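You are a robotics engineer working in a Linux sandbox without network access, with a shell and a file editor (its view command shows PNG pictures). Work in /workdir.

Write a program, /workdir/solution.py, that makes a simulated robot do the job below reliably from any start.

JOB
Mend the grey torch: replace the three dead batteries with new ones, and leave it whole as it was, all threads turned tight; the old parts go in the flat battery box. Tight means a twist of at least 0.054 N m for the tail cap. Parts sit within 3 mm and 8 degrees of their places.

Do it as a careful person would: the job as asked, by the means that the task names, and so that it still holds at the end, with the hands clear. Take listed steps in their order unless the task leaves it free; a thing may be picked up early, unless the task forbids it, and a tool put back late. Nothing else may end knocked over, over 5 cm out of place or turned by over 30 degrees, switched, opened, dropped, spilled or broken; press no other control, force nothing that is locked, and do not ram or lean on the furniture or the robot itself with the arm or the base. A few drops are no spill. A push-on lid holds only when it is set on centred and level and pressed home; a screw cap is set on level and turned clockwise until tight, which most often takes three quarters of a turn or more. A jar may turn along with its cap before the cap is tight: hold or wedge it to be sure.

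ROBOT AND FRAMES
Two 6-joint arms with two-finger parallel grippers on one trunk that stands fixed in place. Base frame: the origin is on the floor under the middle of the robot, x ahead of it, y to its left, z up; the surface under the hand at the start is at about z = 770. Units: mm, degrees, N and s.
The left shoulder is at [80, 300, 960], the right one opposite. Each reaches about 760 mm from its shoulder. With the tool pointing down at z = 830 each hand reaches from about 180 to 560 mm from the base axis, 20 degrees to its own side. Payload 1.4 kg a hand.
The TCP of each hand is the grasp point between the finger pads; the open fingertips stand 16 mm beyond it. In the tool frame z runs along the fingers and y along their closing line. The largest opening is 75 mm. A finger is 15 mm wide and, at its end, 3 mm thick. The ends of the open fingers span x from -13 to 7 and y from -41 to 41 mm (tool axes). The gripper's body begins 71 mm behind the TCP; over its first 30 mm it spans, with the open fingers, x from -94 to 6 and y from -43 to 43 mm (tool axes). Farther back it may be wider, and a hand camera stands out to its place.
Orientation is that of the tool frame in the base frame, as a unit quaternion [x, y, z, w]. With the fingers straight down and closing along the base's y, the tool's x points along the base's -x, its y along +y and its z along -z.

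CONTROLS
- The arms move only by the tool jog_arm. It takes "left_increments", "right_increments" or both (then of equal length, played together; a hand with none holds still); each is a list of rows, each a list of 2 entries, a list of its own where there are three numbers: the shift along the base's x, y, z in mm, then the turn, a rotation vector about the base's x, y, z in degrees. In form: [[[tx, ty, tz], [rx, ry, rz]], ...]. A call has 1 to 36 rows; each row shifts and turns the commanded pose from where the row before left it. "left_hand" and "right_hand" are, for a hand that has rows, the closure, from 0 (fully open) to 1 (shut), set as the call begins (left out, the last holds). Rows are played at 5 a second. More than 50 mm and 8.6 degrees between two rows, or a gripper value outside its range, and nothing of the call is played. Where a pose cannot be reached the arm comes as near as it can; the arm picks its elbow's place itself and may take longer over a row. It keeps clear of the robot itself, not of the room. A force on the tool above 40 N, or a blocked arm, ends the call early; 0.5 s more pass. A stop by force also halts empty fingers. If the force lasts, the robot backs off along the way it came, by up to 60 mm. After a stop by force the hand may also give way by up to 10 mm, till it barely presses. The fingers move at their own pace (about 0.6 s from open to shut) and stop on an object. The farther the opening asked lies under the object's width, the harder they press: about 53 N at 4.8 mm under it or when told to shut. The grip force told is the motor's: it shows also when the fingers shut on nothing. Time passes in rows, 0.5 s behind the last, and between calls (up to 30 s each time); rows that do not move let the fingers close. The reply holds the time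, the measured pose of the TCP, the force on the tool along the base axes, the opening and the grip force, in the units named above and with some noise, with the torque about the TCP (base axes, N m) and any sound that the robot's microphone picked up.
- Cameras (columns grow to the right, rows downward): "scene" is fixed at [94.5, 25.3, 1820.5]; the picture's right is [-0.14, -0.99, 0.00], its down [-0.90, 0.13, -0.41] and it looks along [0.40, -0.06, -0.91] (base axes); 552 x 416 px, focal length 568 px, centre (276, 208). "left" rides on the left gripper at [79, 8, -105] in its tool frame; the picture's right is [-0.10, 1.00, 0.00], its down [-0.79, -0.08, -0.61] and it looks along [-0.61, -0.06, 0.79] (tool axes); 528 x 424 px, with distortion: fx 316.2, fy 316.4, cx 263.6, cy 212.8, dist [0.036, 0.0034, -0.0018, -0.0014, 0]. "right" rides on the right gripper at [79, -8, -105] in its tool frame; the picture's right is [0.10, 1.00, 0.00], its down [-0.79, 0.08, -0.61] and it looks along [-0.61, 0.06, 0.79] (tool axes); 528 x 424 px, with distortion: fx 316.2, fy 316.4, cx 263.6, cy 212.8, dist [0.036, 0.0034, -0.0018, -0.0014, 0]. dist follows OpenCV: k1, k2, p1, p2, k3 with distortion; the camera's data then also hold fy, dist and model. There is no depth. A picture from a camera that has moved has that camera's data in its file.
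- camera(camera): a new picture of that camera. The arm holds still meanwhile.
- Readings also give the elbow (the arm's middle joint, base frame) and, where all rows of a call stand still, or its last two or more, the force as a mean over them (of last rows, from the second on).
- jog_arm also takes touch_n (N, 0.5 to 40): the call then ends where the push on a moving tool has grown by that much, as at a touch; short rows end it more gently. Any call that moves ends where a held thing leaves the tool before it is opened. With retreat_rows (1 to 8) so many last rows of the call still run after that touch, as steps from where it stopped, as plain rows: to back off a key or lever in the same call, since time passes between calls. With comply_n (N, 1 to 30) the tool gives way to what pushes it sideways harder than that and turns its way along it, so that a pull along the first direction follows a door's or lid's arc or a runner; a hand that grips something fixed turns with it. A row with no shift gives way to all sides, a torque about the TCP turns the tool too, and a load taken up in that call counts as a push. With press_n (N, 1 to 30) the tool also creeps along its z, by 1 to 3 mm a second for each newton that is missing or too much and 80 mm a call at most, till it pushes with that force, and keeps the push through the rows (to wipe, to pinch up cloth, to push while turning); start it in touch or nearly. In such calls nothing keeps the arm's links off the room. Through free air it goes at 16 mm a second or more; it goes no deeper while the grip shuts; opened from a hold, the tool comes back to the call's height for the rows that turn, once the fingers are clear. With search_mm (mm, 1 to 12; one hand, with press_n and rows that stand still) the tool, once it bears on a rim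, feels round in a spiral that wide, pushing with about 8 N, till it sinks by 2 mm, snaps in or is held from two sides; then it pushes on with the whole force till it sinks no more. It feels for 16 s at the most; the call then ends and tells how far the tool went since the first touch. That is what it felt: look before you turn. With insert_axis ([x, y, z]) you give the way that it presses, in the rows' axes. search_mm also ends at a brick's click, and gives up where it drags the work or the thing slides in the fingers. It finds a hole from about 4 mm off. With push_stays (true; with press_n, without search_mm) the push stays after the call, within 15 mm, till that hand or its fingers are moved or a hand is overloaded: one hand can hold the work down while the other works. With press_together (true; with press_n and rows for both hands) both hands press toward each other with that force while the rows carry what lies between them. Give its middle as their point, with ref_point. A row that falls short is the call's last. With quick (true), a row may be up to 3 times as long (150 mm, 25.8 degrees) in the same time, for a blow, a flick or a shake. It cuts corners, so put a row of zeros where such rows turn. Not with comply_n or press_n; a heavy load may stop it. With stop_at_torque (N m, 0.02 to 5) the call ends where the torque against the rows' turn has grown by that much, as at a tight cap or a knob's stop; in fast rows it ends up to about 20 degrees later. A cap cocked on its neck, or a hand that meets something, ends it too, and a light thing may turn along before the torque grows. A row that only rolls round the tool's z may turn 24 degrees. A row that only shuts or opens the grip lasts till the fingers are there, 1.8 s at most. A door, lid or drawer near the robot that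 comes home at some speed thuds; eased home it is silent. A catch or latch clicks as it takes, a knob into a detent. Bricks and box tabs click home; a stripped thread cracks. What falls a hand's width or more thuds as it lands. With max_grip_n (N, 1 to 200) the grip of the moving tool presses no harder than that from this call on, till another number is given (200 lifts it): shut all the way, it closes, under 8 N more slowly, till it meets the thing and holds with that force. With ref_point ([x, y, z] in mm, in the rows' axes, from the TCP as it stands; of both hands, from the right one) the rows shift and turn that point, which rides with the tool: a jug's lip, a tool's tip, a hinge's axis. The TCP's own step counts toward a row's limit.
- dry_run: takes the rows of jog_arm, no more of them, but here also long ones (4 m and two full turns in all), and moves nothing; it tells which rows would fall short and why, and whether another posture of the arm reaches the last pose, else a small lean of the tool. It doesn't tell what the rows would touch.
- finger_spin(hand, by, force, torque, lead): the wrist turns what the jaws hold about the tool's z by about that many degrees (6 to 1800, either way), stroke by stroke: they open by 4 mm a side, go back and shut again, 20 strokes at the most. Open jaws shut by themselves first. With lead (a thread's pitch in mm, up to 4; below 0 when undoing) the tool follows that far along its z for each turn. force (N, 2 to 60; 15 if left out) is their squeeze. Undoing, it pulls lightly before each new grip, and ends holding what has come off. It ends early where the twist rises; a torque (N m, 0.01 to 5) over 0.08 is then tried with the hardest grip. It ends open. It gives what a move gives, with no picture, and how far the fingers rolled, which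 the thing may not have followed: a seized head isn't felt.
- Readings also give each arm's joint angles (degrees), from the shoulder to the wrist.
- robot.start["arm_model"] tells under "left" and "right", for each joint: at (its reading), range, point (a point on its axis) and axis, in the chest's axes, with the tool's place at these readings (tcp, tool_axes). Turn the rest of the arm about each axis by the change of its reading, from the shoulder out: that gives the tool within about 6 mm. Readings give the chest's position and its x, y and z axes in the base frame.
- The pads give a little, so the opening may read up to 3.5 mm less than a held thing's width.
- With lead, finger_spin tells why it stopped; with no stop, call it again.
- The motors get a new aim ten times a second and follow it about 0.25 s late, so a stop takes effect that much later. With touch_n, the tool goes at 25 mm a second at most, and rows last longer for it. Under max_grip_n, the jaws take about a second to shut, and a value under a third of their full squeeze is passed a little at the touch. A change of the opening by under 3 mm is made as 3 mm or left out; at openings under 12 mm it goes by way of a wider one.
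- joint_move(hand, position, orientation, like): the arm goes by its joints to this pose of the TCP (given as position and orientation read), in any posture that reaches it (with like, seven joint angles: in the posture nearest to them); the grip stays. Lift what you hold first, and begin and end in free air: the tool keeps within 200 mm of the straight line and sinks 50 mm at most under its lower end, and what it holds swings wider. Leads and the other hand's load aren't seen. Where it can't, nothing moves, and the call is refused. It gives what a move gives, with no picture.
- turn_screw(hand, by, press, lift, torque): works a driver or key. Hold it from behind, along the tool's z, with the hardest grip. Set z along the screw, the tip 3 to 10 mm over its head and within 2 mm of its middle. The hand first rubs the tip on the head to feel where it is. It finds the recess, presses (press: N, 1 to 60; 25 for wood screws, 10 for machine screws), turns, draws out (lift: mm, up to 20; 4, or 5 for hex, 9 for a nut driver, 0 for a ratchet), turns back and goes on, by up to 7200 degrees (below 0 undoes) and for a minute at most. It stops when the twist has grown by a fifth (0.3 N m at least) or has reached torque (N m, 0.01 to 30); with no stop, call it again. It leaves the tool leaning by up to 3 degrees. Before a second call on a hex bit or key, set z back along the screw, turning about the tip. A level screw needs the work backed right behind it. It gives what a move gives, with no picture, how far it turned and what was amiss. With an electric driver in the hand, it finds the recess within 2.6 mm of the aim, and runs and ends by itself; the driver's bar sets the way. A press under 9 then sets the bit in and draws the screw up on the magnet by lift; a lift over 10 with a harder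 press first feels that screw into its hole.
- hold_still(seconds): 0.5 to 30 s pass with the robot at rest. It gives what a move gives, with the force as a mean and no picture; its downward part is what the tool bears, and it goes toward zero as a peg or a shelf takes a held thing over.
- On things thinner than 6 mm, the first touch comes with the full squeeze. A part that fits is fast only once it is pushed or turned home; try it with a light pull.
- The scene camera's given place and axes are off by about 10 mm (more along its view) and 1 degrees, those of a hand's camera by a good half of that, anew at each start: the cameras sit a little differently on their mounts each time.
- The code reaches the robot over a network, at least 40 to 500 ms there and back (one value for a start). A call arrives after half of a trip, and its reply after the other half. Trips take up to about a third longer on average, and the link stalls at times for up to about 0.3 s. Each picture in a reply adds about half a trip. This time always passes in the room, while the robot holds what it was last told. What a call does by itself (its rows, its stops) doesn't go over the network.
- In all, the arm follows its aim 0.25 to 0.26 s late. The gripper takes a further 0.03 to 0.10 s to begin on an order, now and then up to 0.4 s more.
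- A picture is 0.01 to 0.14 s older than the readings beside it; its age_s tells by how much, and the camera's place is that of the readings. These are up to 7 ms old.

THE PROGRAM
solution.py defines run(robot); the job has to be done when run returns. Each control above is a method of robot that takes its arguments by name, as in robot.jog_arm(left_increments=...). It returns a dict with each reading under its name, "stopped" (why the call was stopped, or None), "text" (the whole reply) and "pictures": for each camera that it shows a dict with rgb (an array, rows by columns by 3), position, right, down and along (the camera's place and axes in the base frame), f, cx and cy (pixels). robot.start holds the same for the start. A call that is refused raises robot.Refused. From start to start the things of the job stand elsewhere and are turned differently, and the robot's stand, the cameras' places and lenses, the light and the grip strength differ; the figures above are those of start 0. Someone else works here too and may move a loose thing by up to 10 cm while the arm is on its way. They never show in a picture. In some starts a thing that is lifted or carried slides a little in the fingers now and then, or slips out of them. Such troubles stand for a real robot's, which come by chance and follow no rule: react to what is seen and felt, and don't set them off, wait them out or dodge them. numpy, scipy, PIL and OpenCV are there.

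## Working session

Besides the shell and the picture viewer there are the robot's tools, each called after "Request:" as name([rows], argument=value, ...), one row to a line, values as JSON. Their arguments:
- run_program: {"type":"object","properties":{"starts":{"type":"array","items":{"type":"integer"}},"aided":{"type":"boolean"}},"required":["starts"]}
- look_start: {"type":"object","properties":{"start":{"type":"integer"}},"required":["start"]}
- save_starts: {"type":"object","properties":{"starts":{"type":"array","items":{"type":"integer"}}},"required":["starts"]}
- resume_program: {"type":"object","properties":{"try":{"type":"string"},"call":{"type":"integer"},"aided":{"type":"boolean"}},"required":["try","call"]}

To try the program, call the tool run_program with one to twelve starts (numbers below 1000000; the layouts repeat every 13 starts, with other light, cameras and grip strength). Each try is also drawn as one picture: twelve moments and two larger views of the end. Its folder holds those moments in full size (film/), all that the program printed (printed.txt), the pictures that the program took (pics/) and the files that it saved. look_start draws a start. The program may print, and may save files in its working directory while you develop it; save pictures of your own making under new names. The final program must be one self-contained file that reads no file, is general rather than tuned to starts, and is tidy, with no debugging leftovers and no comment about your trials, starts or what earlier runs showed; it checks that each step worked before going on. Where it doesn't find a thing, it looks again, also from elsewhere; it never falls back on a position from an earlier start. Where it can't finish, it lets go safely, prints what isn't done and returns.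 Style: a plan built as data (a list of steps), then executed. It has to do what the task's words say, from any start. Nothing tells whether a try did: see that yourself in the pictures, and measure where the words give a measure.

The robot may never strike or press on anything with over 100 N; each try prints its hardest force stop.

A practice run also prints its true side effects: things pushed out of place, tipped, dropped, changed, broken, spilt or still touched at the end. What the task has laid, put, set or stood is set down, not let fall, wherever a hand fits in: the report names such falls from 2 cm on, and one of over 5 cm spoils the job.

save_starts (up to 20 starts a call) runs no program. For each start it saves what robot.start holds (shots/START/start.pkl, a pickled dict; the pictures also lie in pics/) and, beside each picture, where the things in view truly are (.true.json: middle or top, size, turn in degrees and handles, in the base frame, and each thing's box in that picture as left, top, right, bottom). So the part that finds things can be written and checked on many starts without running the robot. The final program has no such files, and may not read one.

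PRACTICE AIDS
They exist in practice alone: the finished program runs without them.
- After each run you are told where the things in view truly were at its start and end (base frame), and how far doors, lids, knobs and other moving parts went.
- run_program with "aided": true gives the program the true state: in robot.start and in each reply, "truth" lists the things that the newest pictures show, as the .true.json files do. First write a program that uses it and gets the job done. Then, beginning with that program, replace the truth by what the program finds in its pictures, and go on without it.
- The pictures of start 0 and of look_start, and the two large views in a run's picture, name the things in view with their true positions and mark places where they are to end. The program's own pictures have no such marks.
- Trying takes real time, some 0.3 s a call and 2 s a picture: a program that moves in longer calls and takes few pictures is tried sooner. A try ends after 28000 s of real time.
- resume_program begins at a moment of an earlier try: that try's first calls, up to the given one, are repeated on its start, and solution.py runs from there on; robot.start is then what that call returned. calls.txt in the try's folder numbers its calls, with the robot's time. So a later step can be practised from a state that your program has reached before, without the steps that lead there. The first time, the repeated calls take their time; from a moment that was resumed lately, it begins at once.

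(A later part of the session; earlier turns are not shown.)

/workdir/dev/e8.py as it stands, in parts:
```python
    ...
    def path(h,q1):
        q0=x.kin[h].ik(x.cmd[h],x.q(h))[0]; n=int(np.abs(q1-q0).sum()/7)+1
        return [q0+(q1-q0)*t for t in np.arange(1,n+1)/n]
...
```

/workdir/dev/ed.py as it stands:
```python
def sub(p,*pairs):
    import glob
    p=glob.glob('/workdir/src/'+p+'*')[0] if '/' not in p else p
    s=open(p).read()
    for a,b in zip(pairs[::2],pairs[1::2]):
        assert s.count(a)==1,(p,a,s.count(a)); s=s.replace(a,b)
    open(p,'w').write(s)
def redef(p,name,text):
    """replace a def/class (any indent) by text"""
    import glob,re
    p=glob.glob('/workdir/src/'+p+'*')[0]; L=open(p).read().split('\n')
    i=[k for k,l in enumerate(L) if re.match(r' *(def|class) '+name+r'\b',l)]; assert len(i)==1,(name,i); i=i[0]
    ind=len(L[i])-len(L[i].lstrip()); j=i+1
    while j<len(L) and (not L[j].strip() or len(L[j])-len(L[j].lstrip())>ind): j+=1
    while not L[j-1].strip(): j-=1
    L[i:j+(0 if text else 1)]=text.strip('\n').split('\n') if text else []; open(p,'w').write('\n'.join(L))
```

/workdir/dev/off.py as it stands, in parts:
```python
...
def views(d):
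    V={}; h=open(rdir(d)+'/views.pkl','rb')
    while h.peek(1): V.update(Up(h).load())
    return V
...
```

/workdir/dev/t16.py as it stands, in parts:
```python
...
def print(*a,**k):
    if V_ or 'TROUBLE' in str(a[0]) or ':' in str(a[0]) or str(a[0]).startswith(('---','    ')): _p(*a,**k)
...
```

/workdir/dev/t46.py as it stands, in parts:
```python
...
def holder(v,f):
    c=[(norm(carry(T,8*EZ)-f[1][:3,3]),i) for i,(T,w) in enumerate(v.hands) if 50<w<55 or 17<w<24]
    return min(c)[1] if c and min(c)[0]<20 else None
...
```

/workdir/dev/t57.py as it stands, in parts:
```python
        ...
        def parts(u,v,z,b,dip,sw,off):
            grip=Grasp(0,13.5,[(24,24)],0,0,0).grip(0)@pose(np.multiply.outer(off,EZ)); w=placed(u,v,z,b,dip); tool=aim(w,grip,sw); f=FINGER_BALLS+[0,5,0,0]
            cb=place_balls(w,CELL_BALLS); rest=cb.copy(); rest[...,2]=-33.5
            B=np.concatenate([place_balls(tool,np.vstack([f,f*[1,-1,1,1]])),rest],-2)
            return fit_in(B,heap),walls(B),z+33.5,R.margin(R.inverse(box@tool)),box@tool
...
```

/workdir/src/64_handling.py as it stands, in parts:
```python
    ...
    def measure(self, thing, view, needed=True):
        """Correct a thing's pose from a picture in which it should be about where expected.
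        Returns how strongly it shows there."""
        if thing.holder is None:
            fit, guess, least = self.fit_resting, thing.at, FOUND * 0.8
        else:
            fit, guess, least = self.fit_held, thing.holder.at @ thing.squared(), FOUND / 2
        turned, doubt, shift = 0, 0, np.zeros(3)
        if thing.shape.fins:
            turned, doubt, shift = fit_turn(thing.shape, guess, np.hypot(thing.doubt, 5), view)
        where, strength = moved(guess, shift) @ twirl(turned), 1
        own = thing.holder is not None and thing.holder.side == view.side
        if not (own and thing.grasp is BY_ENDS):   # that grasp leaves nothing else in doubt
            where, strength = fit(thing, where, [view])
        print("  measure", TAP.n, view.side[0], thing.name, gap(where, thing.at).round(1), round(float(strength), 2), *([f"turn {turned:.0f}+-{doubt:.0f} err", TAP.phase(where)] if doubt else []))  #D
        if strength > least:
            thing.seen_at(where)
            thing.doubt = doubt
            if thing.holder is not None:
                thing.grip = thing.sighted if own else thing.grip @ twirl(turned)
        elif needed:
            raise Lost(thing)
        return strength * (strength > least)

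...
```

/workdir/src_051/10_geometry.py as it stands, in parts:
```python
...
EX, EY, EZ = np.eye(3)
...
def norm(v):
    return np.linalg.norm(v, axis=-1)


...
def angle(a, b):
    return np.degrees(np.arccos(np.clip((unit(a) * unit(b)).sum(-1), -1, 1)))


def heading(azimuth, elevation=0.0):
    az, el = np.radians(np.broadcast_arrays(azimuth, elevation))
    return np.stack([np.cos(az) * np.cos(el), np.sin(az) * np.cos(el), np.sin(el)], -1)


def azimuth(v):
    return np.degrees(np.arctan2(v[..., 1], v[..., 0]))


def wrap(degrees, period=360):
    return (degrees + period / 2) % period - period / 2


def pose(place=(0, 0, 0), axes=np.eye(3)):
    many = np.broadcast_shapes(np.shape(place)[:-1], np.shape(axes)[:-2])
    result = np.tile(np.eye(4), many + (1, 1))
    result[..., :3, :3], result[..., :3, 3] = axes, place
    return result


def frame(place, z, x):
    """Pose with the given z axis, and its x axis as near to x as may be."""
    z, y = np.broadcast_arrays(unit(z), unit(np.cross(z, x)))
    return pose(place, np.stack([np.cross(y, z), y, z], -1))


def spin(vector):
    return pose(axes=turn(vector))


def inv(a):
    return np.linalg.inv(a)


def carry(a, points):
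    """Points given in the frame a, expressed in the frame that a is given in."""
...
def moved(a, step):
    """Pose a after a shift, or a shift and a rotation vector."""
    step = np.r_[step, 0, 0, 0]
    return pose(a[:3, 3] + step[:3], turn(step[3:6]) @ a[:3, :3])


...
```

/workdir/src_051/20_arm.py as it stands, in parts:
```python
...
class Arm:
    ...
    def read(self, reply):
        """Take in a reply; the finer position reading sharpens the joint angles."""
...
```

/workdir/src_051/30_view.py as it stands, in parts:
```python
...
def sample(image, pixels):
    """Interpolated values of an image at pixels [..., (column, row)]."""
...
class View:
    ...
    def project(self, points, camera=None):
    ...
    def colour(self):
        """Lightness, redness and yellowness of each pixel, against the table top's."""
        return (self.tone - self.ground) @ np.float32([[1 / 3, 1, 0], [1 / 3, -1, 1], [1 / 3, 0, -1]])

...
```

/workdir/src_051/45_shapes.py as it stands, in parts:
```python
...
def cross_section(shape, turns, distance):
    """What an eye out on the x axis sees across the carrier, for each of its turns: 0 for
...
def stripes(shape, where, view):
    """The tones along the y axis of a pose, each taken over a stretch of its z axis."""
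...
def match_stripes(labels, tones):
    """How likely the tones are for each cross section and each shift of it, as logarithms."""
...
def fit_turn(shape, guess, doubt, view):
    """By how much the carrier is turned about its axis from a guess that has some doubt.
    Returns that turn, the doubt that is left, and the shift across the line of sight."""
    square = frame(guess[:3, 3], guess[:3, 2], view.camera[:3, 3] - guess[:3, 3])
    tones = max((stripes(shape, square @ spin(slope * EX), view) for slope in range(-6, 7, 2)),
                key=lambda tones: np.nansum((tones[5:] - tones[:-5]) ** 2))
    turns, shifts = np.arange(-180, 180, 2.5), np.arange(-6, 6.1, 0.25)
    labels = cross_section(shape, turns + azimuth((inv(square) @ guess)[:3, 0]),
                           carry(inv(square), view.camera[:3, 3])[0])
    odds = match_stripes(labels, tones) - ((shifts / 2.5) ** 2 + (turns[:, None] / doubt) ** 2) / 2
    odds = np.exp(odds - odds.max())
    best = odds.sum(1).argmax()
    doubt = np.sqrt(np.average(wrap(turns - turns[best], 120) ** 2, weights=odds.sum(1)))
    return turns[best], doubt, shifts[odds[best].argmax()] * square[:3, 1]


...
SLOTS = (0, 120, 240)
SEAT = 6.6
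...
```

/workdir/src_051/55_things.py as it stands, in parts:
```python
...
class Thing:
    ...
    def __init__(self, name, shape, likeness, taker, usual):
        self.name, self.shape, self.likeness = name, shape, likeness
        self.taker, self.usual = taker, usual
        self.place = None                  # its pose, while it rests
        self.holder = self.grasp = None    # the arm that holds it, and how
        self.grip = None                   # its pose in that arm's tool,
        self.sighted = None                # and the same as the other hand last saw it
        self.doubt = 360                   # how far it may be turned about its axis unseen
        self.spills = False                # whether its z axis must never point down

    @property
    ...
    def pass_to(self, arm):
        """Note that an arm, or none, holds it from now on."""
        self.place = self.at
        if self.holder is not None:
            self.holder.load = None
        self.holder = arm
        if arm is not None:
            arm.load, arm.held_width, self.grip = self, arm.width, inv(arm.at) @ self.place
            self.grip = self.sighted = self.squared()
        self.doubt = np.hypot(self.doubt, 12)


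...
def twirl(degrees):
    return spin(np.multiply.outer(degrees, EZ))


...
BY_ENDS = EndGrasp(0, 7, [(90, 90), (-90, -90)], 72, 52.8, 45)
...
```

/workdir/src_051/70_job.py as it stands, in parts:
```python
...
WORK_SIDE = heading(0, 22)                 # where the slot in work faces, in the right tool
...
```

```bash
cd /workdir && cat dev/off.py; cat dev/harness.py; sed -n '/^def stripes/,/^def fit_turn/p' src/45_shapes.py
```

```text
# offline access to the solution's source
import glob,pickle,sys,time,os,json
exec(''.join(open(f).read() for f in sorted(glob.glob('/workdir/src/*.py'))))
np.set_printoptions(precision=2,suppress=True,linewidth=200)
def oldviews(d):
    log=pickle.load(open(f'/workdir/runs/{d}/log.pkl','rb')); st=log[0][2]; A={h:Arm(None,st,h) for h in('left','right')}; V=[]
    for n,kw,r in log:
        if 'left_position' in r:
            for a in A.values(): a.read(r)
        if n=='camera' and kw['camera']!='scene': V.append(View(r['pictures'][kw['camera']],A[kw['camera']]))
    return list(A.values()),V
exec(open('/workdir/dev/harness.py').read())
def rdir(d): return sorted(glob.glob('/workdir/runs/'+('*' if d=='last' else d+'*' if len(d)==3 else d)))[-1]
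def views(d):
    V={}; h=open(rdir(d)+'/views.pkl','rb')
    while h.peek(1): V.update(Up(h).load())
    return V
def state(d,n=None):
    d=rdir(d).split('/')[-1]
    fs=sorted(glob.glob(f'/workdir/runs/{d}/state_*.pkl'),key=lambda f:int(f.split('_')[-1][:-4])); return refresh(load(fs[-1] if n is None else f'/workdir/runs/{d}/state_{n}.pkl'))
def sheet(ims,cols=3,out='a',labels=None,gam=.6):
    h=max(i.shape[0] for i in ims); w=max(i.shape[1] for i in ims); W=np.zeros((h*-(-len(ims)//cols),w*min(cols,len(ims)),3),np.uint8)
    for k,i in enumerate(ims):
        i=np.ascontiguousarray((255*(np.clip(i if i.ndim==3 else np.dstack([i]*3),0,255)/255)**gam).astype(np.uint8))
        if labels is not None: cv2.putText(i,str(labels[k]),(2,12),0,.45,(255,255,0))
        W[h*(k//cols):,w*(k%cols):][:i.shape[0],:i.shape[1]]=i
    cv2.imwrite(f'/workdir/v/{out}.png',W[:,:,::-1])
def crop(v,at=None,size=180,sc=2,pts=(),im=None):
    c=v.project(v.tool[:3,3] if at is None else np.array(at,float)); o=np.round(c-size/2)
    i=cv2.warpAffine(v.rgb if im is None else im,np.array([[sc,0,-o[0]*sc],[0,sc,-o[1]*sc]],float),(int(size*sc),)*2,flags=cv2.INTER_CUBIC)
    for P,col in zip(pts,((0,255,0),(0,255,255),(255,0,255),(255,255,0))*9):
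        for p in (v.project(np.reshape(P,(-1,3)))-o)*sc: cv2.circle(i,tuple(int(x) for x in np.round(p)),1,col,-1) if np.size(P)<30 else cv2.circle(i,tuple(int(x) for x in np.round(p)),0,col,-1)
    return i
def plot(*ys,w=500,h=300,x=None,step=None):
    im=np.full((h,w,3),255,np.uint8); lo,hi=min(np.min(y) for y in ys),max(np.max(y) for y in ys)+1e-9
    Y=lambda y:h-8-(np.array(y)-lo)/(hi-lo)*(h-16); step=step or 10**np.round(np.log10((hi-lo)/5))
    for g in np.arange(np.ceil(lo/step),hi/step)*step: cv2.line(im,(0,int(Y(g))),(w,int(Y(g))),(215,)*3); cv2.putText(im,f'{g:.4g}',(0,int(Y(g))),0,.35,(0,0,0))
    for y,c in zip(ys,((255,0,0),(0,0,255),(0,150,0),(200,0,200),(0,170,170),(0,0,0))*9):
        X=np.arange(len(y)) if x is None else np.array(x); P=np.c_[(X-X.min())/np.ptp(X)*(w-40)+35,Y(y)]; cv2.polylines(im,[(P*16).astype(np.int32)],False,c,1,cv2.LINE_AA,4)
    return im
def cyl(c,ax,r,hs,step=6):
    F=frame(c,ax,[.1,.2,1]); return carry(F,[r*heading(a)+h*EZ for a in range(0,360,step) for h in hs])
def over(shape,T,v,size=140,sc=3.5): return crop(v,T[:3,3],size,sc,[Outline(shape,T,v,2).points])
# ---- development harness
import pickle,time,os,traceback
np.set_printoptions(precision=2,suppress=True,linewidth=200)
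LIMIT=[3000]
class Tap:
    def __init__(s,robot,n=0): s.rb=robot; s.Refused=getattr(robot,'Refused',ZeroDivisionError); s.start=robot.start; s.n=n; s.log=[]; s.things=robot.start.get('truth',[]); s.truth={t['name']:t for t in s.things}; s.t=0
    def __getattr__(s,name):
        def f(**kw):
            if s.t>LIMIT[0]: raise SystemError('time limit')
            r=getattr(s.rb,name)(**kw); s.n+=1; s.t=r.get('time',s.t)
            if r.get('truth'): s.things=r['truth']; s.truth.update({t['name']:t for t in s.things})
            extra=[l for l in r['text'].split('\n') if not l.startswith(('time','left_','right_','chest','taken','left joints allow','right joints allow','head pan','stops so far'))]
            if r['stopped'] or extra: print('  !',s.n,name,r['stopped'],[e[:150] for e in extra])
            s.log.append((s.n,name,kw,{k:v for k,v in r.items() if k not in('pictures','truth')})); return r
        return f
    def tr(s,*names):
        for t in s.things:
            if t['name'] in names: print('    T',t['name'],t.get('centre',t.get('top')),'yaw',t.get('yaw'),'tilt',t.get('tilt'),t.get('foot_top_z',''),t.get('now',''))
    def rel(s,name):
        T={t['name']:t for t in s.things}
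        try: print('    T rel',name,(np.subtract(T[name]['centre'],T['torch']['centre'])@frame([0,0,0],-np.array(T['grey torch zoom head']['axis']),EZ)[:3,:3]).round(1))
        except KeyError: pass
    def phase(s,where): return true_phase(s.things,where)
def true_phase(things,where):
    c=[t['centre'] for t in things if t['name']=='battery carrier']
    if not c: return None
    v=[(np.subtract(t['centre'],c[0]),t['name']) for t in things if 'centre' in t]
    v=[x@where[:3,:3] for x,n in v if n.endswith('battery') and norm(x)<8.3 or n.endswith('contact spring') and norm(x)<30]
    return round(float(np.degrees(np.angle(np.exp(3j*np.radians(azimuth(np.array(v)))).sum()))/3)) if v else None
def _vget(v): return {k:x for k,x in v.__dict__.items() if k not in('colour','tone','grey','free')}|{'_free':np.packbits(v.free>0)}
def _vset(v,d):
    if isinstance(d.get('hands'),dict): d['hands']=list(d['hands'].values())
    v.loads=[]; v.__dict__.update(d); v.free=np.unpackbits(v.__dict__.pop('_free')).reshape(v.rgb.shape[:2])
View.__getstate__,View.__setstate__=_vget,_vset
import types,copyreg
class Pk(pickle.Pickler):
    def persistent_id(s,o):
        if isinstance(o,Tap): return 'TAP'
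        if isinstance(o,(Grasp,Shape)):
            for k,x in list(globals().items()):
                if x is o and k.isupper(): return k
        if isinstance(o,(type,types.FunctionType)) and globals().get(o.__name__) is o and o.__module__==Tap.__module__: return o.__name__
class Up(pickle.Unpickler):
    def persistent_load(s,p): return globals().get(p)
def dump(o,f):
    with open(f,'wb') as h: Pk(h).dump(o)
def load(f): return Up(open(f,'rb')).load()
VIEWS={}; _look=Arm.look
def look(a,*p,**k):
    v=_look(a,*p,**k); v.n=TAP.n; v.truth=TAP.things; v.tag='/'.join(f.name for f in traceback.extract_stack()[-5:-1]); VIEWS[v.n]=v; flush(7); return v
def flush(keep):
    with open('views.pkl','ab') as h:
        while len(VIEWS)>keep: n=min(VIEWS); Pk(h).dump({n:VIEWS.pop(n)})
Arm.look=look
_fit=fit_shape
def fit_shape(shape,guess,spread,views,about=None):
    r=_fit(shape,guess,spread,views,about)
    views[-1].__dict__.setdefault('fits',[]).append((shape,guess,*r)); return r
def explain(s,lay_out,v,width,touched):
    c,ms=lay_out(*np.array([v],float).T); print('    cost',np.round(c,2),np.round(v,1))
    for m in ms:
        q={a:a.inverse(t) for a,t in m.items()}
        print('     ',[(a.side,x[0].round(),a.margin(x)[0].round()) for a,x in q.items()],'room',s.clearance(q,width,touched).round(1))
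def mark(tag=''):
    import resource
    if JOB.things: JOB.survey=[]
    if tag!='end': JOB.last_step=tag
    dump(JOB,f'state_{TAP.n}.pkl'); print(f'== mark {TAP.n} t={TAP.t:.0f} {tag}',time.strftime('%H:%M'),resource.getrusage(0).ru_maxrss//1024,'MB')
def whole(j,until=None):
    plan=make_plan(j); names=[p[0] for p in plan]; last=getattr(j,'last_step',None)
    for st in plan[names.index(last)+1 if last in names else 0:]:
        if not carry_out(j,*st): print('FAILED',st[0]); return
        if st[0]==until or os.path.exists('/workdir/STOP'): return
def refresh(J):
    C=globals().get('Job',Body); fresh=C.__new__(C); J.__class__=C
    class R0: start=pickle.load(open('/workdir/shots/1/start.pkl','rb'))
    fresh.__init__(R0)
    for o,f in zip([J]+J.arms,[fresh]+fresh.arms):
        o.__dict__.pop('band',0)
        for k,x in f.__dict__.items(): o.__dict__.setdefault(k,x)
    for k,x in J.__dict__.items():
        for t in (x if isinstance(x,list) else [x]):
            if isinstance(t,Thing):
                if hasattr(t,'taker'): t.taker=getattr(J,t.taker.side)
                t.__dict__.setdefault('sighted',t.grip)
                for kk,xx in fresh.cap.__dict__.items(): t.__dict__.setdefault(kk,xx)
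    for a in J.arms: a.twists[:,:3,:3]=np.cross(np.eye(3),a.axes[:,None]); a.twists[:,:3,3]=np.cross(a.pivots,a.axes)
    J.carrier.shape=carrier_shape(J.paints)
    J.left.other,J.right.other=J.right,J.left; return J
def dev(robot,main,resume):
    global TAP,JOB
    TAP=Tap(robot,resume[1] if resume else 0); import sys; out=sys.stdout; sys.stdout=open('log.txt','w',buffering=1)
    if resume: JOB=refresh(load(f'/workdir/runs/{resume[0]}/state_{resume[1]}.pkl'))
    else: JOB=globals().get('Job',Body)(TAP)
    try: main(JOB)
    except Exception: print(traceback.format_exc()); print(traceback.format_exc()[-200:],file=out)
    finally: mark('end'); flush(0); dump(TAP.log,'log.pkl'); sys.stdout=out
def show(a,tag=''): print(tag,'#',TAP.n,a.side,a.at[:3,3],'q',a.q.round(1),'F',a.force,'M',a.moment,'w',a.width)
ASLANT=BY_NEAR_END; Block=Tub
def stripes(shape, where, view):
    """The tones along the y axis of a pose, each taken over a stretch of its z axis."""
    points = carry(where, grid([0], np.arange(-20, 20.1, 0.25), np.linspace(-17, 17, 24)))
    sight = points + unit(view.camera[:3, 3] - points) * np.r_[2:25, 25:100:3][:, None, None]
    tones = view.values(view.tone - view.ground, points)
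    tones[in_the_way(sight, view, shape).any(0)] = np.nan
    tones = tones.reshape(-1, 24, 3).swapaxes(0, 1)
    return np.where(np.isfinite(tones).sum(0) < 4, np.nan, consensus(tones))


def match_stripes(labels, tones):
    """How likely the tones are for each cross section and each shift of it, as logarithms."""
    def change(values):
        return np.diff(np.float64(values), axis=1, append=0)

    cell, fin, outer = labels > 3, (labels > 0) & (labels < 4), np.abs(change(labels > 0))
    at_side = cv2.dilate(outer, np.ones((1, 7))) > 0
    crease = fin & (change(fin) == 0) & (change(np.ceil(labels)) != 0)
    (red, green, blue), step = tones.T, np.roll(tones, -3, 0) - np.roll(tones, 2, 0)
    rise, edge = np.arcsinh(step[:, 0] / 0.25), np.arcsinh(norm(step) / 0.15)
    line = np.arcsinh((np.roll(blue, 4) + np.roll(blue, -4) - 2 * blue) / 0.3)
    redness, light = np.clip((red - green) / 0.6, 0, 1), np.clip(blue, -1, 1.5)
    shade = np.clip(red - np.percentile(np.nan_to_num(red[32:-32], nan=-2), 92), -2, 0.2)
    clues = [(change(cell) * ~at_side, 1.28 * rise),
             (np.abs(change(cell)) * ~at_side, 0 * red - 1.29),
             (change(cell) * at_side, 0.48 * rise),
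             (change(labels == 4), 0.41 * np.arcsinh(step @ [5, -5, 0])),
             (outer, 1.83 * edge),
             (crease, 0.55 * edge - 0.8),
             (labels == 4, 0.21 * redness + 0.052 * shade - 0.137),
             (labels == 5, 0.042 * shade),
             (fin, 0.036 * edge - 0.083 * redness - 0.053 * light - 0.061),
             ((labels % 1 > 0) & ~at_side, -0.185 * line)]
    return sum(where @ sliding_window_view(np.nan_to_num(worth), labels.shape[1]).T
               for where, worth in clues)


def fit_turn(shape, guess, doubt, view):
```

```bash
cd /workdir && cat > dev/t100.py <<'EOF'
exec(open('/workdir/dev/off.py').read())
out=[]
for s in sys.argv[1:]:
    V=views('051_start'+s)
    for n in sorted(V):
        v=V[n]
        if v.side=='right' and v.tag.endswith('present_slot/check_grip'):
            shape,T=[(a,b) for a,b in v.loads if a.fins][0]
            square = frame(T[:3, 3], T[:3, 2], v.camera[:3, 3] - T[:3, 3])
            tones = max((stripes(shape, square @ spin(slope * EX), v) for slope in range(-6, 7, 2)), key=lambda tones: np.nansum((tones[5:] - tones[:-5]) ** 2))
            turns, shifts = np.arange(-180, 180, 2.5), np.arange(-6, 6.1, 0.25)
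            labels = cross_section(shape, turns + azimuth((inv(square) @ T)[:3, 0]), carry(inv(square), v.camera[:3, 3])[0])
            odds = match_stripes(labels, tones) - ((shifts / 2.5) ** 2 + (wrap(turns,120)[:, None] / 15) ** 2) / 2
            o=[np.logaddexp.reduce(odds[np.abs(wrap(turns-k))<60].ravel()) for k in (0,120,-120)]
            print(s,n,[c[-1][0] if c[-1] else '-' for c in shape.parts[2:]] if hasattr(shape,'parts') else '',np.round(np.array(o[1:])-o[0],1))
EOF
sed -n '/^class Shape/,/^class Outline/p' src/45_shapes.py | head -40; timeout 500 python3 dev/t100.py 85 80 81 83 84 2>&1 | tr '\n' ';' | cut -c1-6000
```

```text
class Shape:
    """A thing made of rods along its z axis: (x, y, radius, lower end, upper end, paint).
    Rings (radius, height, paint) are marks on it, and fins are given by their azimuth."""

    def __init__(self, *rods, rings=(), fins=()):
        self.rods, self.rings, self.fins = rods, rings, fins
        self.radius = max(rod[2] for rod in rods)
        self.low, self.high = min(rod[3] for rod in rods), max(rod[4] for rod in rods)
        inset = min(0.7 * self.radius, (self.high - self.low) / 2)
        self.balls = grid([0], [0], np.linspace(self.low + inset, self.high - inset, 4),
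                          [self.radius])

    def holds(self, points):
        inside = np.zeros(points.shape[:-1], bool)
        for x, y, radius, low, high, _ in self.rods:
            inside |= ((norm(points[..., :2] - (x, y)) < radius - 0.2)
                       & (points[..., 2] > low + 0.1) & (points[..., 2] < high - 0.1))
        for fin in self.fins:
            local = points @ turn(EZ * fin) - FIN[0] / 2 * EX
            inside |= (np.abs(local) < FIN / 2 - 0.05).all(-1)
        return inside

    def edges(self, eye):
        """Short pieces of the outline as seen from eye: points, outward ways and paint."""
        def along(low, high):
            return np.linspace(low + 0.5, high - 0.5, 6 * round((high - low) / 7))[:, None] * EZ

        result = []
        for x, y, radius, low, high, paint in self.rods:
            middle = np.array([x, y, 0])
            facing = azimuth(eye - middle)
            half = np.degrees(np.arccos(min(1, radius / norm((eye - middle)[:2]))))
            for way in heading(facing - half), heading(facing + half):
                result += pieces(middle + radius * way + along(low, high), way, paint)
            ways = heading(facing + (np.linspace(-60, 60, 18) if radius < 6 else np.r_[0:360:5]))
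            for end, way in (low, -EZ), (high, EZ):
                result += pieces(middle + radius * ways + end * EZ, way, paint)
        for radius, height, paint in self.rings:
            ways = heading(np.r_[0:360:5 if radius > 6 else 10])
            result += pieces(radius * ways + height * EZ, ways, paint)
85 277  [0. 0.];85 340  [-16.3 -11.4];85 408  [-8.5 -5.4];85 446  [-1.  -1.7];85 476  [-2.4 -3. ];85 507  [-2.3 -2.8];85 590  [-1.5  5.7];85 654  [ 0.1 -3.3];85 728  [ 5.5 -0.1];85 766  [7.9 4.9];85 842  [-1.3 -1. ];80 280  [0. 0.];80 350  [-15.5 -10.6];80 423  [-9.7 -5.6];80 458  [-1.2 -2.3];80 530  [-10.6  -8.9];80 609  [-7.7 -2.9];80 654  [-7.7 -2.1];80 726  [-5.9 -4.2];81 288  [0. 0.];81 354  [-11.4  -8.3];81 424  [-6.6 -3.5];81 461  [-2.2 -1.7];81 525  [-11.  -10.7];81 601  [-5.5 -1.2];81 643  [-2.8 -8.5];81 710  [-8.5 -9.4];83 340  [0. 0.];83 383  [0. 0.];83 461  [-11.2  -5.9];83 540  [-5.2 -3.1];83 585  [-2.8 -2.9];83 653  [-11.4  -9.4];83 736  [-7.6 -3. ];83 779  [-3.3 -8.8];83 847  [-4.9 -7.4];84 278  [0. 0.];84 326  [0. 0.];84 402  [-13.4 -10.7];84 491  [-9.  -5.2];84 535  [-2.6 -1.1];84 609  [-11.6 -10. ];84 692  [-10.4  -8.6];84 764  [-7.1 -2.8];84 810  [-7.6 -2. ];84 884  [-7.6 -5. ];
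```

```bash
cd /workdir && cat src/30_view.py | sed -n 1,89p; sed -n '/^def plus_end/,/^def [a-z_]*(/p' src/45_shapes.py; grep -n "^def " src/45_shapes.py src/50_room.py; sed -n '/^def bright_red/,/^def power/p' src/*.py | head -40
```

```text
# ---------------------------------------------------------------- pictures

# Outline of one finger in the tool frame, at no opening, as its own camera sees it.
FINGER = np.array([[-38.8, 1.48, -21.3], [-18.4, 0.1, 1.4], [-5.7, 0.16, 15.9], [4.6, 0.16, 15.7],
                   [5.3, 2.67, 16.2], [5.5, 7.54, -11.8], [5.7, 20.63, -43.5]])


def camera_pose(picture):
    return frame(picture["position"], picture["along"], picture["right"])


def sample(image, pixels):
    """Interpolated values of an image at pixels [..., (column, row)]."""
    flat = np.asarray(pixels, np.float32).reshape(-1, 2)
    padded = np.resize(flat, (len(flat) // 1024 + 1, 1024, 2))
    values = cv2.remap(image, padded, None, cv2.INTER_LINEAR, borderMode=cv2.BORDER_REPLICATE)
    return values.reshape(-1, *image.shape[2:])[:len(flat)].reshape(
        pixels.shape[:-1] + image.shape[2:])


class View:
    """A picture of a hand camera, with the true place from which it was taken."""

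    def __init__(self, picture, arm):
        self.rgb, self.side, self.width = picture["rgb"], arm.side, arm.width
        self.focal = np.array([picture["f"], picture.get("fy", picture["f"])])
        self.centre = np.array([picture["cx"], picture["cy"]])
        self.lens = np.array(picture.get("dist", np.zeros(5)), float)
        self.q = arm.inverse(arm.base @ camera_pose(picture) @ inv(arm.read_mount))
        self.lash, self.ground = arm.lash, arm.ground
        self.hands = [(each.at, each.width) for each in (arm, arm.other)]
        self.loads = [(each.load.shape, each.load.at) for each in (arm, arm.other) if each.load]
        self.locate(arm)

    @property
    def tone(self):
        return np.log(cv2.GaussianBlur(self.rgb.astype(np.float32), (0, 0), 0.7) + 8)

    def locate(self, arm):
        self.tool = arm.forward(self.q + arm.error(self.q, self.lash))
        self.camera = self.tool @ arm.mount
        self.free = np.ones(self.rgb.shape[:2], np.uint8)     # 0 where the hand itself is seen
        finger = np.vstack([FINGER, [[6, 29, -62], [6, 29, -72], [-55, 2, -40]]])
        parts = [(finger + EY * self.width / 2) * [1, side, 1] for side in (-1, 1)]
        parts.append(np.array([[6, -70, -59], [6, 70, -59], [6, 70, -85], [6, -70, -85]]))
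        for part in parts:
            cv2.fillPoly(self.free, [self.project(carry(self.tool, part)).round().astype(int)], 0)
        self.free = cv2.erode(self.free, np.ones((5, 5)), borderValue=0)

    def project(self, points, camera=None):
        local = carry(inv(self.camera if camera is None else camera), points)
        flat = np.clip(local[..., :2] / np.maximum(local[..., 2:], 1), -3, 3)
        x, y = flat[..., 0], flat[..., 1]
        k1, k2, p1, p2, k3 = self.lens
        r2 = x * x + y * y
        gain = 1 + r2 * (k1 + r2 * (k2 + r2 * k3)) + 2 * (p1 * y + p2 * x)
        return np.stack([x * gain + p2 * r2, y * gain + p1 * r2], -1) * self.focal + self.centre

    def colour(self):
        """Lightness, redness and yellowness of each pixel, against the table top's."""
        return (self.tone - self.ground) @ np.float32([[1 / 3, 1, 0], [1 / 3, -1, 1], [1 / 3, 0, -1]])

    def values(self, image, points):
        """What an image of this view holds where points of the room lie; NaN if unseen."""
        pixels = self.project(points)
        values = sample(image, pixels)
        values[sample(self.free, pixels) == 0] = np.nan
        return values

    def flatten(self, pixels):
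        """Pixels as points of the undistorted image plane."""
        flat = (np.asarray(pixels, float) - self.centre) / self.focal
        return cv2.undistortPoints(flat.reshape(-1, 1, 2), np.eye(3), self.lens).reshape(flat.shape)

    def rays(self, pixels):
        return unit(np.insert(self.flatten(pixels), 2, 1, -1) @ self.camera[:3, :3].T)

    def on_level(self, pixels, height):
        rays, eye = self.rays(pixels), self.camera[:3, 3]
        return eye + rays * (height - eye[2]) / np.minimum(rays[..., 2:], -1e-3)


def consensus(values):
    """The median over the views that see a point; NaN where none does."""
    ranked = np.sort(values, 0)
    count = np.isfinite(ranked).sum(0, keepdims=True)
    return np.take_along_axis(ranked, np.r_[(count - 1) // 2, count // 2], 0).mean(0)


def plus_end(cell, view, in_slot=False):
    """Above 0 if the ring that is printed near a cell's plus end lies up the pose's z axis.
    A cell in a slot is looked at more on its bare side, where the x axis points."""
    facing = azimuth(carry(inv(cell), view.camera[:3, 3])) * (0.7 if in_slot else 1)
    heights = np.outer([1, -1], np.arange(8, 15.5, 0.5))[..., None] + [-2.5, 0, 2.5]
    skin = 5.2 * heading(facing + np.arange(-36, 37, 6)) + heights[..., None, None] * EZ
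    green = sample(view.tone[..., 1], view.project(carry(cell, skin)))
    steps = green[:, :, 1:2] - green[:, :, ::2]
    ring = np.percentile([steps.min(2), -steps.max(2)], 20, axis=-1).max((0, 2))
    print("  ring", ring)  #D
    return ring[0] - ring[1]


def wide_contact(end, view, reach):
src/45_shapes.py:3:def to_fingers(points, narrow, wide):
src/45_shapes.py:11:def finger_gap(*hands):
src/45_shapes.py:20:def in_hand(points, width):
src/45_shapes.py:26:def in_the_way(points, view, shape):
src/45_shapes.py:34:def pieces(points, outward, paint):
src/45_shapes.py:152:def fit_shape(shape, guess, spread, views, about=None):
src/45_shapes.py:188:def plus_end(cell, view, in_slot=False):
src/45_shapes.py:201:def wide_contact(end, view, reach):
src/45_shapes.py:212:def cross_section(shape, turns, distance):
src/45_shapes.py:227:def stripes(shape, where, view):
src/45_shapes.py:237:def match_stripes(labels, tones):
src/45_shapes.py:264:def fit_turn(shape, guess, doubt, view):
src/45_shapes.py:303:def carrier_shape(paints):
src/50_room.py:15:def colour_map(views, height):
src/50_room.py:21:def opened(mask, size):
src/50_room.py:25:def wooden(light, red, yellow):
src/50_room.py:29:def reddish(light, red, yellow):
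src/50_room.py:33:def bright_red(light, red, yellow):
src/50_room.py:37:def white(light, red, yellow):
src/50_room.py:41:def red_or_white(*colour):
src/50_room.py:45:def olive(light, red, yellow):
src/50_room.py:49:def power_symbol(light, red, yellow):
src/50_room.py:59:def sightings(views, likeness, size, height, allowed=True, count=1):
src/50_room.py:80:def box_distance(where, size, points):
src/50_room.py:85:def room_in_box(balls):
def bright_red(light, red, yellow):
    return red > 0.45


def white(light, red, yellow):
    return (light > 0.5) & (np.abs(red) < 0.2) & (yellow < 0.08)


def red_or_white(*colour):
    return bright_red(*colour) | white(*colour)


def olive(light, red, yellow):
    return (np.abs(cv2.GaussianBlur(red, (0, 0), 2) + 0.11) < 0.07) & (light < 1)


def power_symbol(light, red, yellow):
```

```bash
cd /workdir && cat > dev/t101.py <<'EOF'
exec(open('/workdir/dev/off.py').read())
def slot_colour(seat, view):
    facing = 0.7 * azimuth(carry(inv(seat), view.camera[:3, 3]))
    skin = 5.2 * heading(facing + np.arange(-30, 31, 6)) + np.linspace(-17, 17, 24)[:, None, None] * EZ
    c=sample(view.colour(), view.project(carry(seat, skin))).reshape(-1,3)
    return np.median(c,0), np.mean(c[:,1]>0.45)
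rows=[]
for s in sys.argv[1:]:
    V=views('051_start'+s)
    for n in sorted(V):
        v=V[n]
        if v.side=='right' and v.tag.endswith('present_slot/check_grip'):
            shape,T=[(a,b) for a,b in v.loads if a.fins][0]
            for slot in SLOTS:
                seat=T@twirl(slot)@pose(SEAT*EX)
                a=angle((inv(v.hands[0][0])@seat)[:3,0],WORK_SIDE); f=azimuth(carry(inv(seat),v.camera[:3,3]))
                paint=[r[5] for r in shape.rods[2:] if norm(np.array(r[:2])-SEAT*heading(slot)[:2])<1]
                if abs(f)<95:
                    c,r=slot_colour(seat,v); rows.append((paint[0] if paint else 'none',a<35,s,n,round(f),c.round(2),round(r,2)))
for k in('red','white','none'):
  for w in (True,False):
    R=[r for r in rows if r[0]==k and r[1]==w]
    if R:
        C=np.array([np.r_[r[5],r[6],r[4]] for r in R]); print(k,w,len(R),'pct',np.percentile(C,[0,10,50,90,100],axis=0).T.round(2).tolist())
print([r for r in rows if r[2]=='85' and r[3]>560])
EOF
timeout 550 python3 dev/t101.py 85 80 81 83 84 86 87 88 89 2>&1 | cut -c1-1500
```

```text
red True 32 pct [[-0.42, -0.33, 0.21, 1.12, 1.23], [-0.05, 0.44, 0.65, 0.8, 0.97], [-0.08, -0.05, 0.06, 0.16, 0.21], [0.0, 0.5, 0.76, 0.9, 0.93], [-90.0, -82.0, 57.0, 84.4, 93.0]]
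red False 62 pct [[-0.54, 0.17, 0.75, 1.04, 1.38], [-0.08, 0.46, 0.7, 0.86, 0.95], [-0.15, -0.01, 0.08, 0.16, 0.22], [0.0, 0.51, 0.74, 0.91, 0.95], [-73.0, -62.0, -31.0, 49.7, 76.0]]
white True 18 pct [[1.33, 1.42, 1.52, 1.62, 1.69], [-0.18, -0.17, -0.09, -0.07, -0.06], [-0.29, -0.23, -0.16, -0.13, -0.12], [0.0, 0.0, 0.0, 0.0, 0.0], [-86.0, -81.3, 63.0, 87.3, 93.0]]
white False 21 pct [[-0.08, 0.19, 1.02, 1.38, 1.53], [-0.18, -0.12, -0.1, -0.07, 0.83], [-0.21, -0.16, -0.13, -0.05, 0.12], [0.0, 0.0, 0.0, 0.0, 0.92], [-63.0, -49.0, -36.0, 51.0, 52.0]]
none True 28 pct [[-0.22, -0.15, 0.11, 1.46, 1.6], [-0.09, -0.07, -0.06, -0.03, 0.0], [-0.13, -0.12, -0.1, -0.05, -0.03], [0.0, 0.0, 0.0, 0.0, 0.05], [-93.0, -82.6, 68.0, 88.0, 95.0]]
[('red', np.False_, '85', 590, -50, array([ 1.35, -0.07, -0.14], dtype=float32), np.float64(0.0)), ('red', np.True_, '85', 590, 74, array([ 1.23,  0.56, -0.01], dtype=float32), np.float64(0.61)), ('red', np.False_, '85', 654, -48, array([ 1.38, -0.07, -0.15], dtype=float32), np.float64(0.0)), ('none', np.True_, '85', 654, 77, array([ 0.07, -0.06, -0.11], dtype=float32), np.float64(0.0)), ('red', np.False_, '85', 728, -58, array([ 1.33, -0.08, -0.14], dtype=float32), np.float64(0.0)), ('white', np.True_, '85', 728, 67, array([ 1.6 , -0.06, -0.13], dtype=float32), np.float64(0.0)), ('red', np.True_, '85', 766, 76, array([ 0.4 , -0.05, -0.04], dtype=float32), np.float64(0.0)), ('white', np.False_, '85', 766, -48, array([-0.08,  0.67,  0.09], dtype=float32), np.float64(0.83)), ('none', np.True_, '85', 842, 61, array([ 0.23, -0.06, -0.13], dtype=float32), np.float64(0.0)), ('white', np.False_, '85', 842, -63, array([0.65, 0.83, 0.12], dtype=float32), np.float64(0.92))]
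```

```bash
cd /workdir && cat > /tmp/e.py <<'EOF'
import sys
sys.path.insert(0,'/workdir/dev')
from ed import *
sub('45','''def fit_turn(shape, guess, doubt, view):
    """By how much the carrier is turned about its axis from a guess that has some doubt.
    Returns that turn, the doubt that is left, and the shift across the line of sight."""
''','''def fit_turn(shape, guess, doubt, view, any_slot=False):
    """By how much the carrier is turned about its axis from a guess that has some doubt, and
    that may have mistaken one slot for another. Returns that turn, the doubt that is left, and
    the shift across the line of sight."""
''','''    odds = match_stripes(labels, tones) - ((shifts / 2.5) ** 2 + (turns[:, None] / doubt) ** 2) / 2
''','''    surprise = (turns / doubt) ** 2
    if any_slot:
        surprise = np.minimum(surprise, (wrap(turns, 120) / doubt) ** 2 + 5)
    odds = match_stripes(labels, tones) - ((shifts / 2.5) ** 2 + surprise[:, None]) / 2
''','''             (labels == 5, 0.042 * shade),
''','''             (labels == 5, 0.042 * shade - 0.15 * np.maximum(redness - 0.4, 0)),
''')
sub('55','''        self.doubt = 360                   # how far it may be turned about its axis unseen
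''','''        self.doubt = 360                   # how far it may be turned about its axis unseen
        self.rolled = False                # whether it has ever been left free to roll
''','''        self.doubt = np.hypot(self.doubt, 12)
''','''        self.doubt, self.rolled = np.hypot(self.doubt, 12 if arm else 60), self.rolled or not arm
''')
sub('64','''        turned, doubt, shift = 0, 0, np.zeros(3)
        if thing.shape.fins:
            turned, doubt, shift = fit_turn(thing.shape, guess, np.hypot(thing.doubt, 5), view)
        where, strength = moved(guess, shift) @ twirl(turned), 1
        own = thing.holder is not None and thing.holder.side == view.side
        if not (own and thing.grasp is BY_ENDS):   # that grasp leaves nothing else in doubt
''','''        own = thing.holder is not None and thing.holder.side == view.side
        by_ends = thing.holder is not None and thing.grasp is BY_ENDS
        turned, doubt, shift = 0, 0, np.zeros(3)
        if thing.shape.fins:
            doubt = np.hypot(thing.doubt, 1.5 if by_ends and not own else 5)
            turned, doubt, shift = fit_turn(thing.shape, guess, doubt, view,
                                            own and by_ends and thing.rolled)
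        where, strength = moved(guess, shift) @ twirl(turned), 1
        if not (own and by_ends):              # that grasp leaves nothing else in doubt
''')
EOF
python3 /tmp/e.py; timeout 500 python3 dev/t100.py 85 80 81 83 84 86 87 88 89 2>&1 | tr '\n' ';' | sed 's/  */ /g' | cut -c1-3000
```

```text
85 277 [0. 0.];85 340 [-16.3 -11.4];85 408 [-11.7 -5.4];85 446 [-3.5 -3.8];85 476 [-5.3 -5.3];85 507 [-5.1 -5. ];85 590 [-3.7 5.7];85 654 [ 0.1 -3.3];85 728 [ 5.5 -0.1];85 766 [11.2 4.9];85 842 [ 1.9 -1. ];80 280 [0. 0.];80 350 [-15.5 -10.6];80 423 [-13.1 -5.6];80 458 [-3.5 -4.7];80 530 [-13.8 -9. ];80 609 [-10.8 -6. ];80 654 [-9.9 -4.2];80 726 [-5.9 -4.2];81 288 [0. 0.];81 354 [-11.4 -8.3];81 424 [-10.1 -3.5];81 461 [-5.2 -3.9];81 525 [-13.9 -10.9];81 601 [-7.8 -3.5];81 643 [ -5.5 -11.2];81 710 [-8.5 -9.4];83 340 [0. 0.];83 383 [0. 0.];83 461 [-11.2 -5.9];83 540 [-8.2 -3.1];83 585 [-5.7 -5.3];83 653 [-13.8 -9.7];83 736 [-10.7 -6.1];83 779 [ -6.3 -11.8];83 847 [-4.9 -7.4];84 278 [0. 0.];84 326 [0. 0.];84 402 [-13.4 -10.7];84 491 [-12.5 -5.2];84 535 [-5.4 -2.7];84 609 [-14.5 -10.1];84 692 [-13.3 -8.6];84 764 [-10.2 -5.8];84 810 [-9.8 -4.2];84 884 [-7.6 -5. ];86 268 [0. 0.];86 310 [0. 0.];86 371 [-11. -13.3];86 446 [-4.6 -8.9];86 491 [-3.6 -5.8];86 563 [-12.5 -13.8];86 635 [ -6.3 -10. ];86 673 [-9. -3.5];86 741 [-7.5 -4.2];87 280 [0. 0.];87 350 [-13.9 -10.4];87 422 [-12. -4.9];87 466 [-6.7 -6.1];87 531 [-15.9 -12.3];87 601 [-11.7 -6.9];87 640 [ -5.6 -11.1];87 666 [ -7.2 -12.9];87 732 [-5.3 -7.6];88 285 [0. 0.];88 356 [-11.5 -6.5];88 436 [-10.3 -5.1];88 476 [-5.3 -2.7];88 556 [-12.4 -10.3];88 636 [-9.7 -5.9];88 682 [-5.2 -4.8];88 730 [-9.5 -3.9];88 818 [-4.7 -2. ];89 278 [0. 0.];89 348 [-13. -9.3];89 422 [-10.1 -4.9];89 466 [-6. -6.3];89 535 [-12.2 -19.3];89 608 [ -6.7 -12.1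];89 648 [-7.9 -2.2];89 720 [-5.8 -2. ];89 807 [-1.7 2.2];89 869 [-4.1 -1. ];
```

```bash
cd /workdir && sed -n '/mark.*find the flat battery/,$p' runs/051_start88/log.txt | grep -v "^    T flat\|^  box\|^  room" | cut -c1-190 | awk 'NR<=22 || /mark.*box dead cell 3/{f=1} NR==23{f=0} f' | head -110
```

```text
== mark 1159 t=1705 find the flat battery box 16:46 327 MB
  choose pick up the dead cell [-0.06  0.02] 1.27
  choose make way [371.31 334.91 850.5   45.86] 2.5
  measure 1163 r dead cell [ 1.  14.4  0.2 -0.   0.5  0. ] 0.52
  measure 1169 r dead cell [-3.   3.1 -0.7 -0.   0.3  0.9] 0.81
  measure 1176 r dead cell [ 1.2 -0.4  0.1 -0.   0.2  0.2] 0.66
  unsettled 1186 [-1.97 -3.39 -9.28  0.01  1.09 -0.05]
  grip 1187 dead cell 8.4
box dead cell 1: the right hand cannot reach that far
  TROUBLE 1187 ['carry_out', 'box_cell', 'hold', 'pick', 'go', 'line', 'solve']
  measure 1192 r dead cell [-0.  0. -0. -0.  0. -0.] 0.0
  choose reach into the box [ -0.2  -12.62 -11.21 -21.08] 1.9
  ! 1193 jog_arm stopped in row 8 (right hand): the held thing left the tool; the commanded pose is now the measured one ['stopped in row 8 (right hand): the held thing left the tool; the co
box dead cell 1: stopped in row 8 (right hand): the held thing left the tool; the commanded pose is now the measured one
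  TROUBLE 1193 ['carry_out', 'box_cell', 'travel', 'follow', 'play']
  choose look [  0.33  -0.19 117.67 310.53] 0.79
  choose look [  0.29   0.28 132.64 310.  ] 0.19
  choose look [ -0.24   0.35  96.34 310.  ] 0.6
  spot dead cell [0.78, 0.78, 0.56, 0.56] [(array([455., 107., 771.]), 1.2), (array([454., 107., 772.]), 1.2), (array([490.,  67., 771.]), 1.03), (array([489.,  66., 771.]), 1.03)]
  choose pick up the dead cell [0.01 0.15] 2.37
  measure 1208 r dead cell [ 1.4 -1.8 -0.2 -0.   0.4 -0.4] 0.75
  measure 1211 r dead cell [-1.   1.5 -0.5 -0.   0.3 -0.1] 0.74
== mark 1302 t=1898 box dead cell 3 16:59 760 MB
  measure 1303 l torch [ 3.7 -3.3 -6.9 -0.1 -1.9 -0.3] 0.27
  choose set down the torch [ 355.27  210.46  -11.53   46.68 -124.19    0.95] 1.12
  measure 1305 l torch [-0.4 -0.   0.1  0.7  0.8 -0. ] 0.16
  measure 1318 l torch [-3.4 -4.5 -0.1 -0.1 -0.1  0. ] 0.18
stand the torch up in its place: the torch is not where it should be
  TROUBLE 1318 ['carry_out', 'stand_torch', 'put_down', 'set_down', 'measure']
  choose look [ -0.08  -0.4  -82.47 310.  ] 0.17
  choose look [   0.39   -0.12 -129.37  311.02] 0.18
  choose look [   0.15    0.38 -119.39  310.  ] 0.22
  spot torch [0.3, 0.26, 0.22, 0.68, 0.68, 0.57, 0.57] [(array([484., 254., 822.]), 0.05), (array([350., 255., 821.]), 0.09), (array([417., 145., 822.]), 0.02), (array([326., 223., 785.]), 0
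  choose pick up the torch [0.01 0.  ] 116.04
    cost [11.39] [0. 0.]
      [('left', array([  -4.,   34.,  112.,   62.,   60., -136.]), np.float64(-19.0))] room [9.6]
      [('left', array([  -9.,   33.,  102.,   75.,   62., -141.]), np.float64(-23.0))] room [22.1]
      [('left', array([  -4.,   29.,  109.,   69.,   60., -136.]), np.float64(-19.0))] room [37.3]
  choose pick up the torch [-10.3    0.91] 5.3
  choose pick up the torch [-10.09   0.91] 5.29
  measure 1333 l torch [ 0.   0.2  0.   0.3 -0.2  0.5] 0.52
  measure 1336 l torch [ 0.5 -0.   0.1  0.1 -0.1  0. ] 0.56
  measure 1339 l torch [ 0.2  0.1 -1.1 -0.4  0.3  0.1] 0.56
  grip 1343 torch 28.4
  choose set down the torch [462.91 403.52  -3.66 134.84  -0.07   0.  ] 1.47
  measure 1346 l torch [ 0.7 -0.5  0.3 -0.5 -0.5 -0. ] 0.49
  measure 1356 l torch [-1.   1.7 -1.3 -0.1 -0.1 -0.1] 0.54
stand the torch up in its place: there is no room or reach to pick up the torch
  TROUBLE 1356 ['carry_out', 'stand_torch', 'take_tail', 'hold', 'pick', 'choose_grip', 'choose']
  choose pick up the torch [0.38 0.42] 110.22
    cost [5.5] [0.4 0.4]
      [('left', array([-40.,  38., 116.,  18.,  27., -81.]), np.float64(23.0))] room [-49.2]
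      [('left', array([-48.,  37., 109.,  41.,  27., -99.]), np.float64(19.0))] room [-24.4]
      [('left', array([-40.,  32., 115.,  26.,  27., -81.]), np.float64(23.0))] room [-9.2]
  choose pick up the torch [-0.15  0.89] 3.89
  choose pick up the torch [-0.07  0.89] 3.89
  measure 1364 l torch [-0.  -0.3 -2.5 -0.6 -0.6 -0.1] 0.58
  measure 1367 l torch [ 0.5 -0.2  0.6 -0.5 -0.4 -0.2] 0.55
  measure 1376 l torch [-0.8 -1.5 -0.8  0.4  0.4  0.5] 0.6
  unsettled 1386 [ 1.34 -3.72 -2.14 -0.21 -0.72 -0.33]
  grip 1387 torch 28.4
  choose set down the torch [392.29 420.    -7.15 -14.28  85.2    0.23] 0.34
  measure 1390 l torch [ 0.3 -0.4 -0.4 -1.8  0.2  0.1] 0.78
  measure 1403 l torch [ 1.6  9.  -2.3  0.1  0.2  0. ] 0.54
stand the torch up in its place: there is no room or reach to pick up the torch
  TROUBLE 1403 ['carry_out', 'stand_torch', 'take_tail', 'hold', 'pick', 'choose_grip', 'choose']
  choose pick up the torch [-49.12   0.68] 0.27
  measure 1411 l torch [-0.1 -6.7  0.9 -0.3  0.3  0. ] 0.58
  measure 1416 l torch [ 0.2  0.8  0.1 -0.   0.3  0. ] 0.51
  measure 1419 l torch [ 0.3 -0.5  0.2  0.1  0.2  0. ] 0.47
  grip 1422 torch 28.4
  measure 1424 l torch [ 0.2  0.4  0.5 -0.1  0.2 -0. ] 0.54
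  choose set down the torch [ 355.2   210.26  -18.79 -149.17  -84.38    0.65] 0.8
  measure 1426 l torch [ 0.2  0.1  0.6  0.5 -0.1 -0. ] 0.56
  measure 1434 l torch [-0.2  0.9 -0.3  0.   0.4  0. ] 0.55
== mark 1434 t=2070 stand the torch up in its place 17:02 760 MB
== mark 1438 t=2081 take the hands clear 17:02 760 MB
== mark 1438 t=2081 end 17:02 760 MB
```

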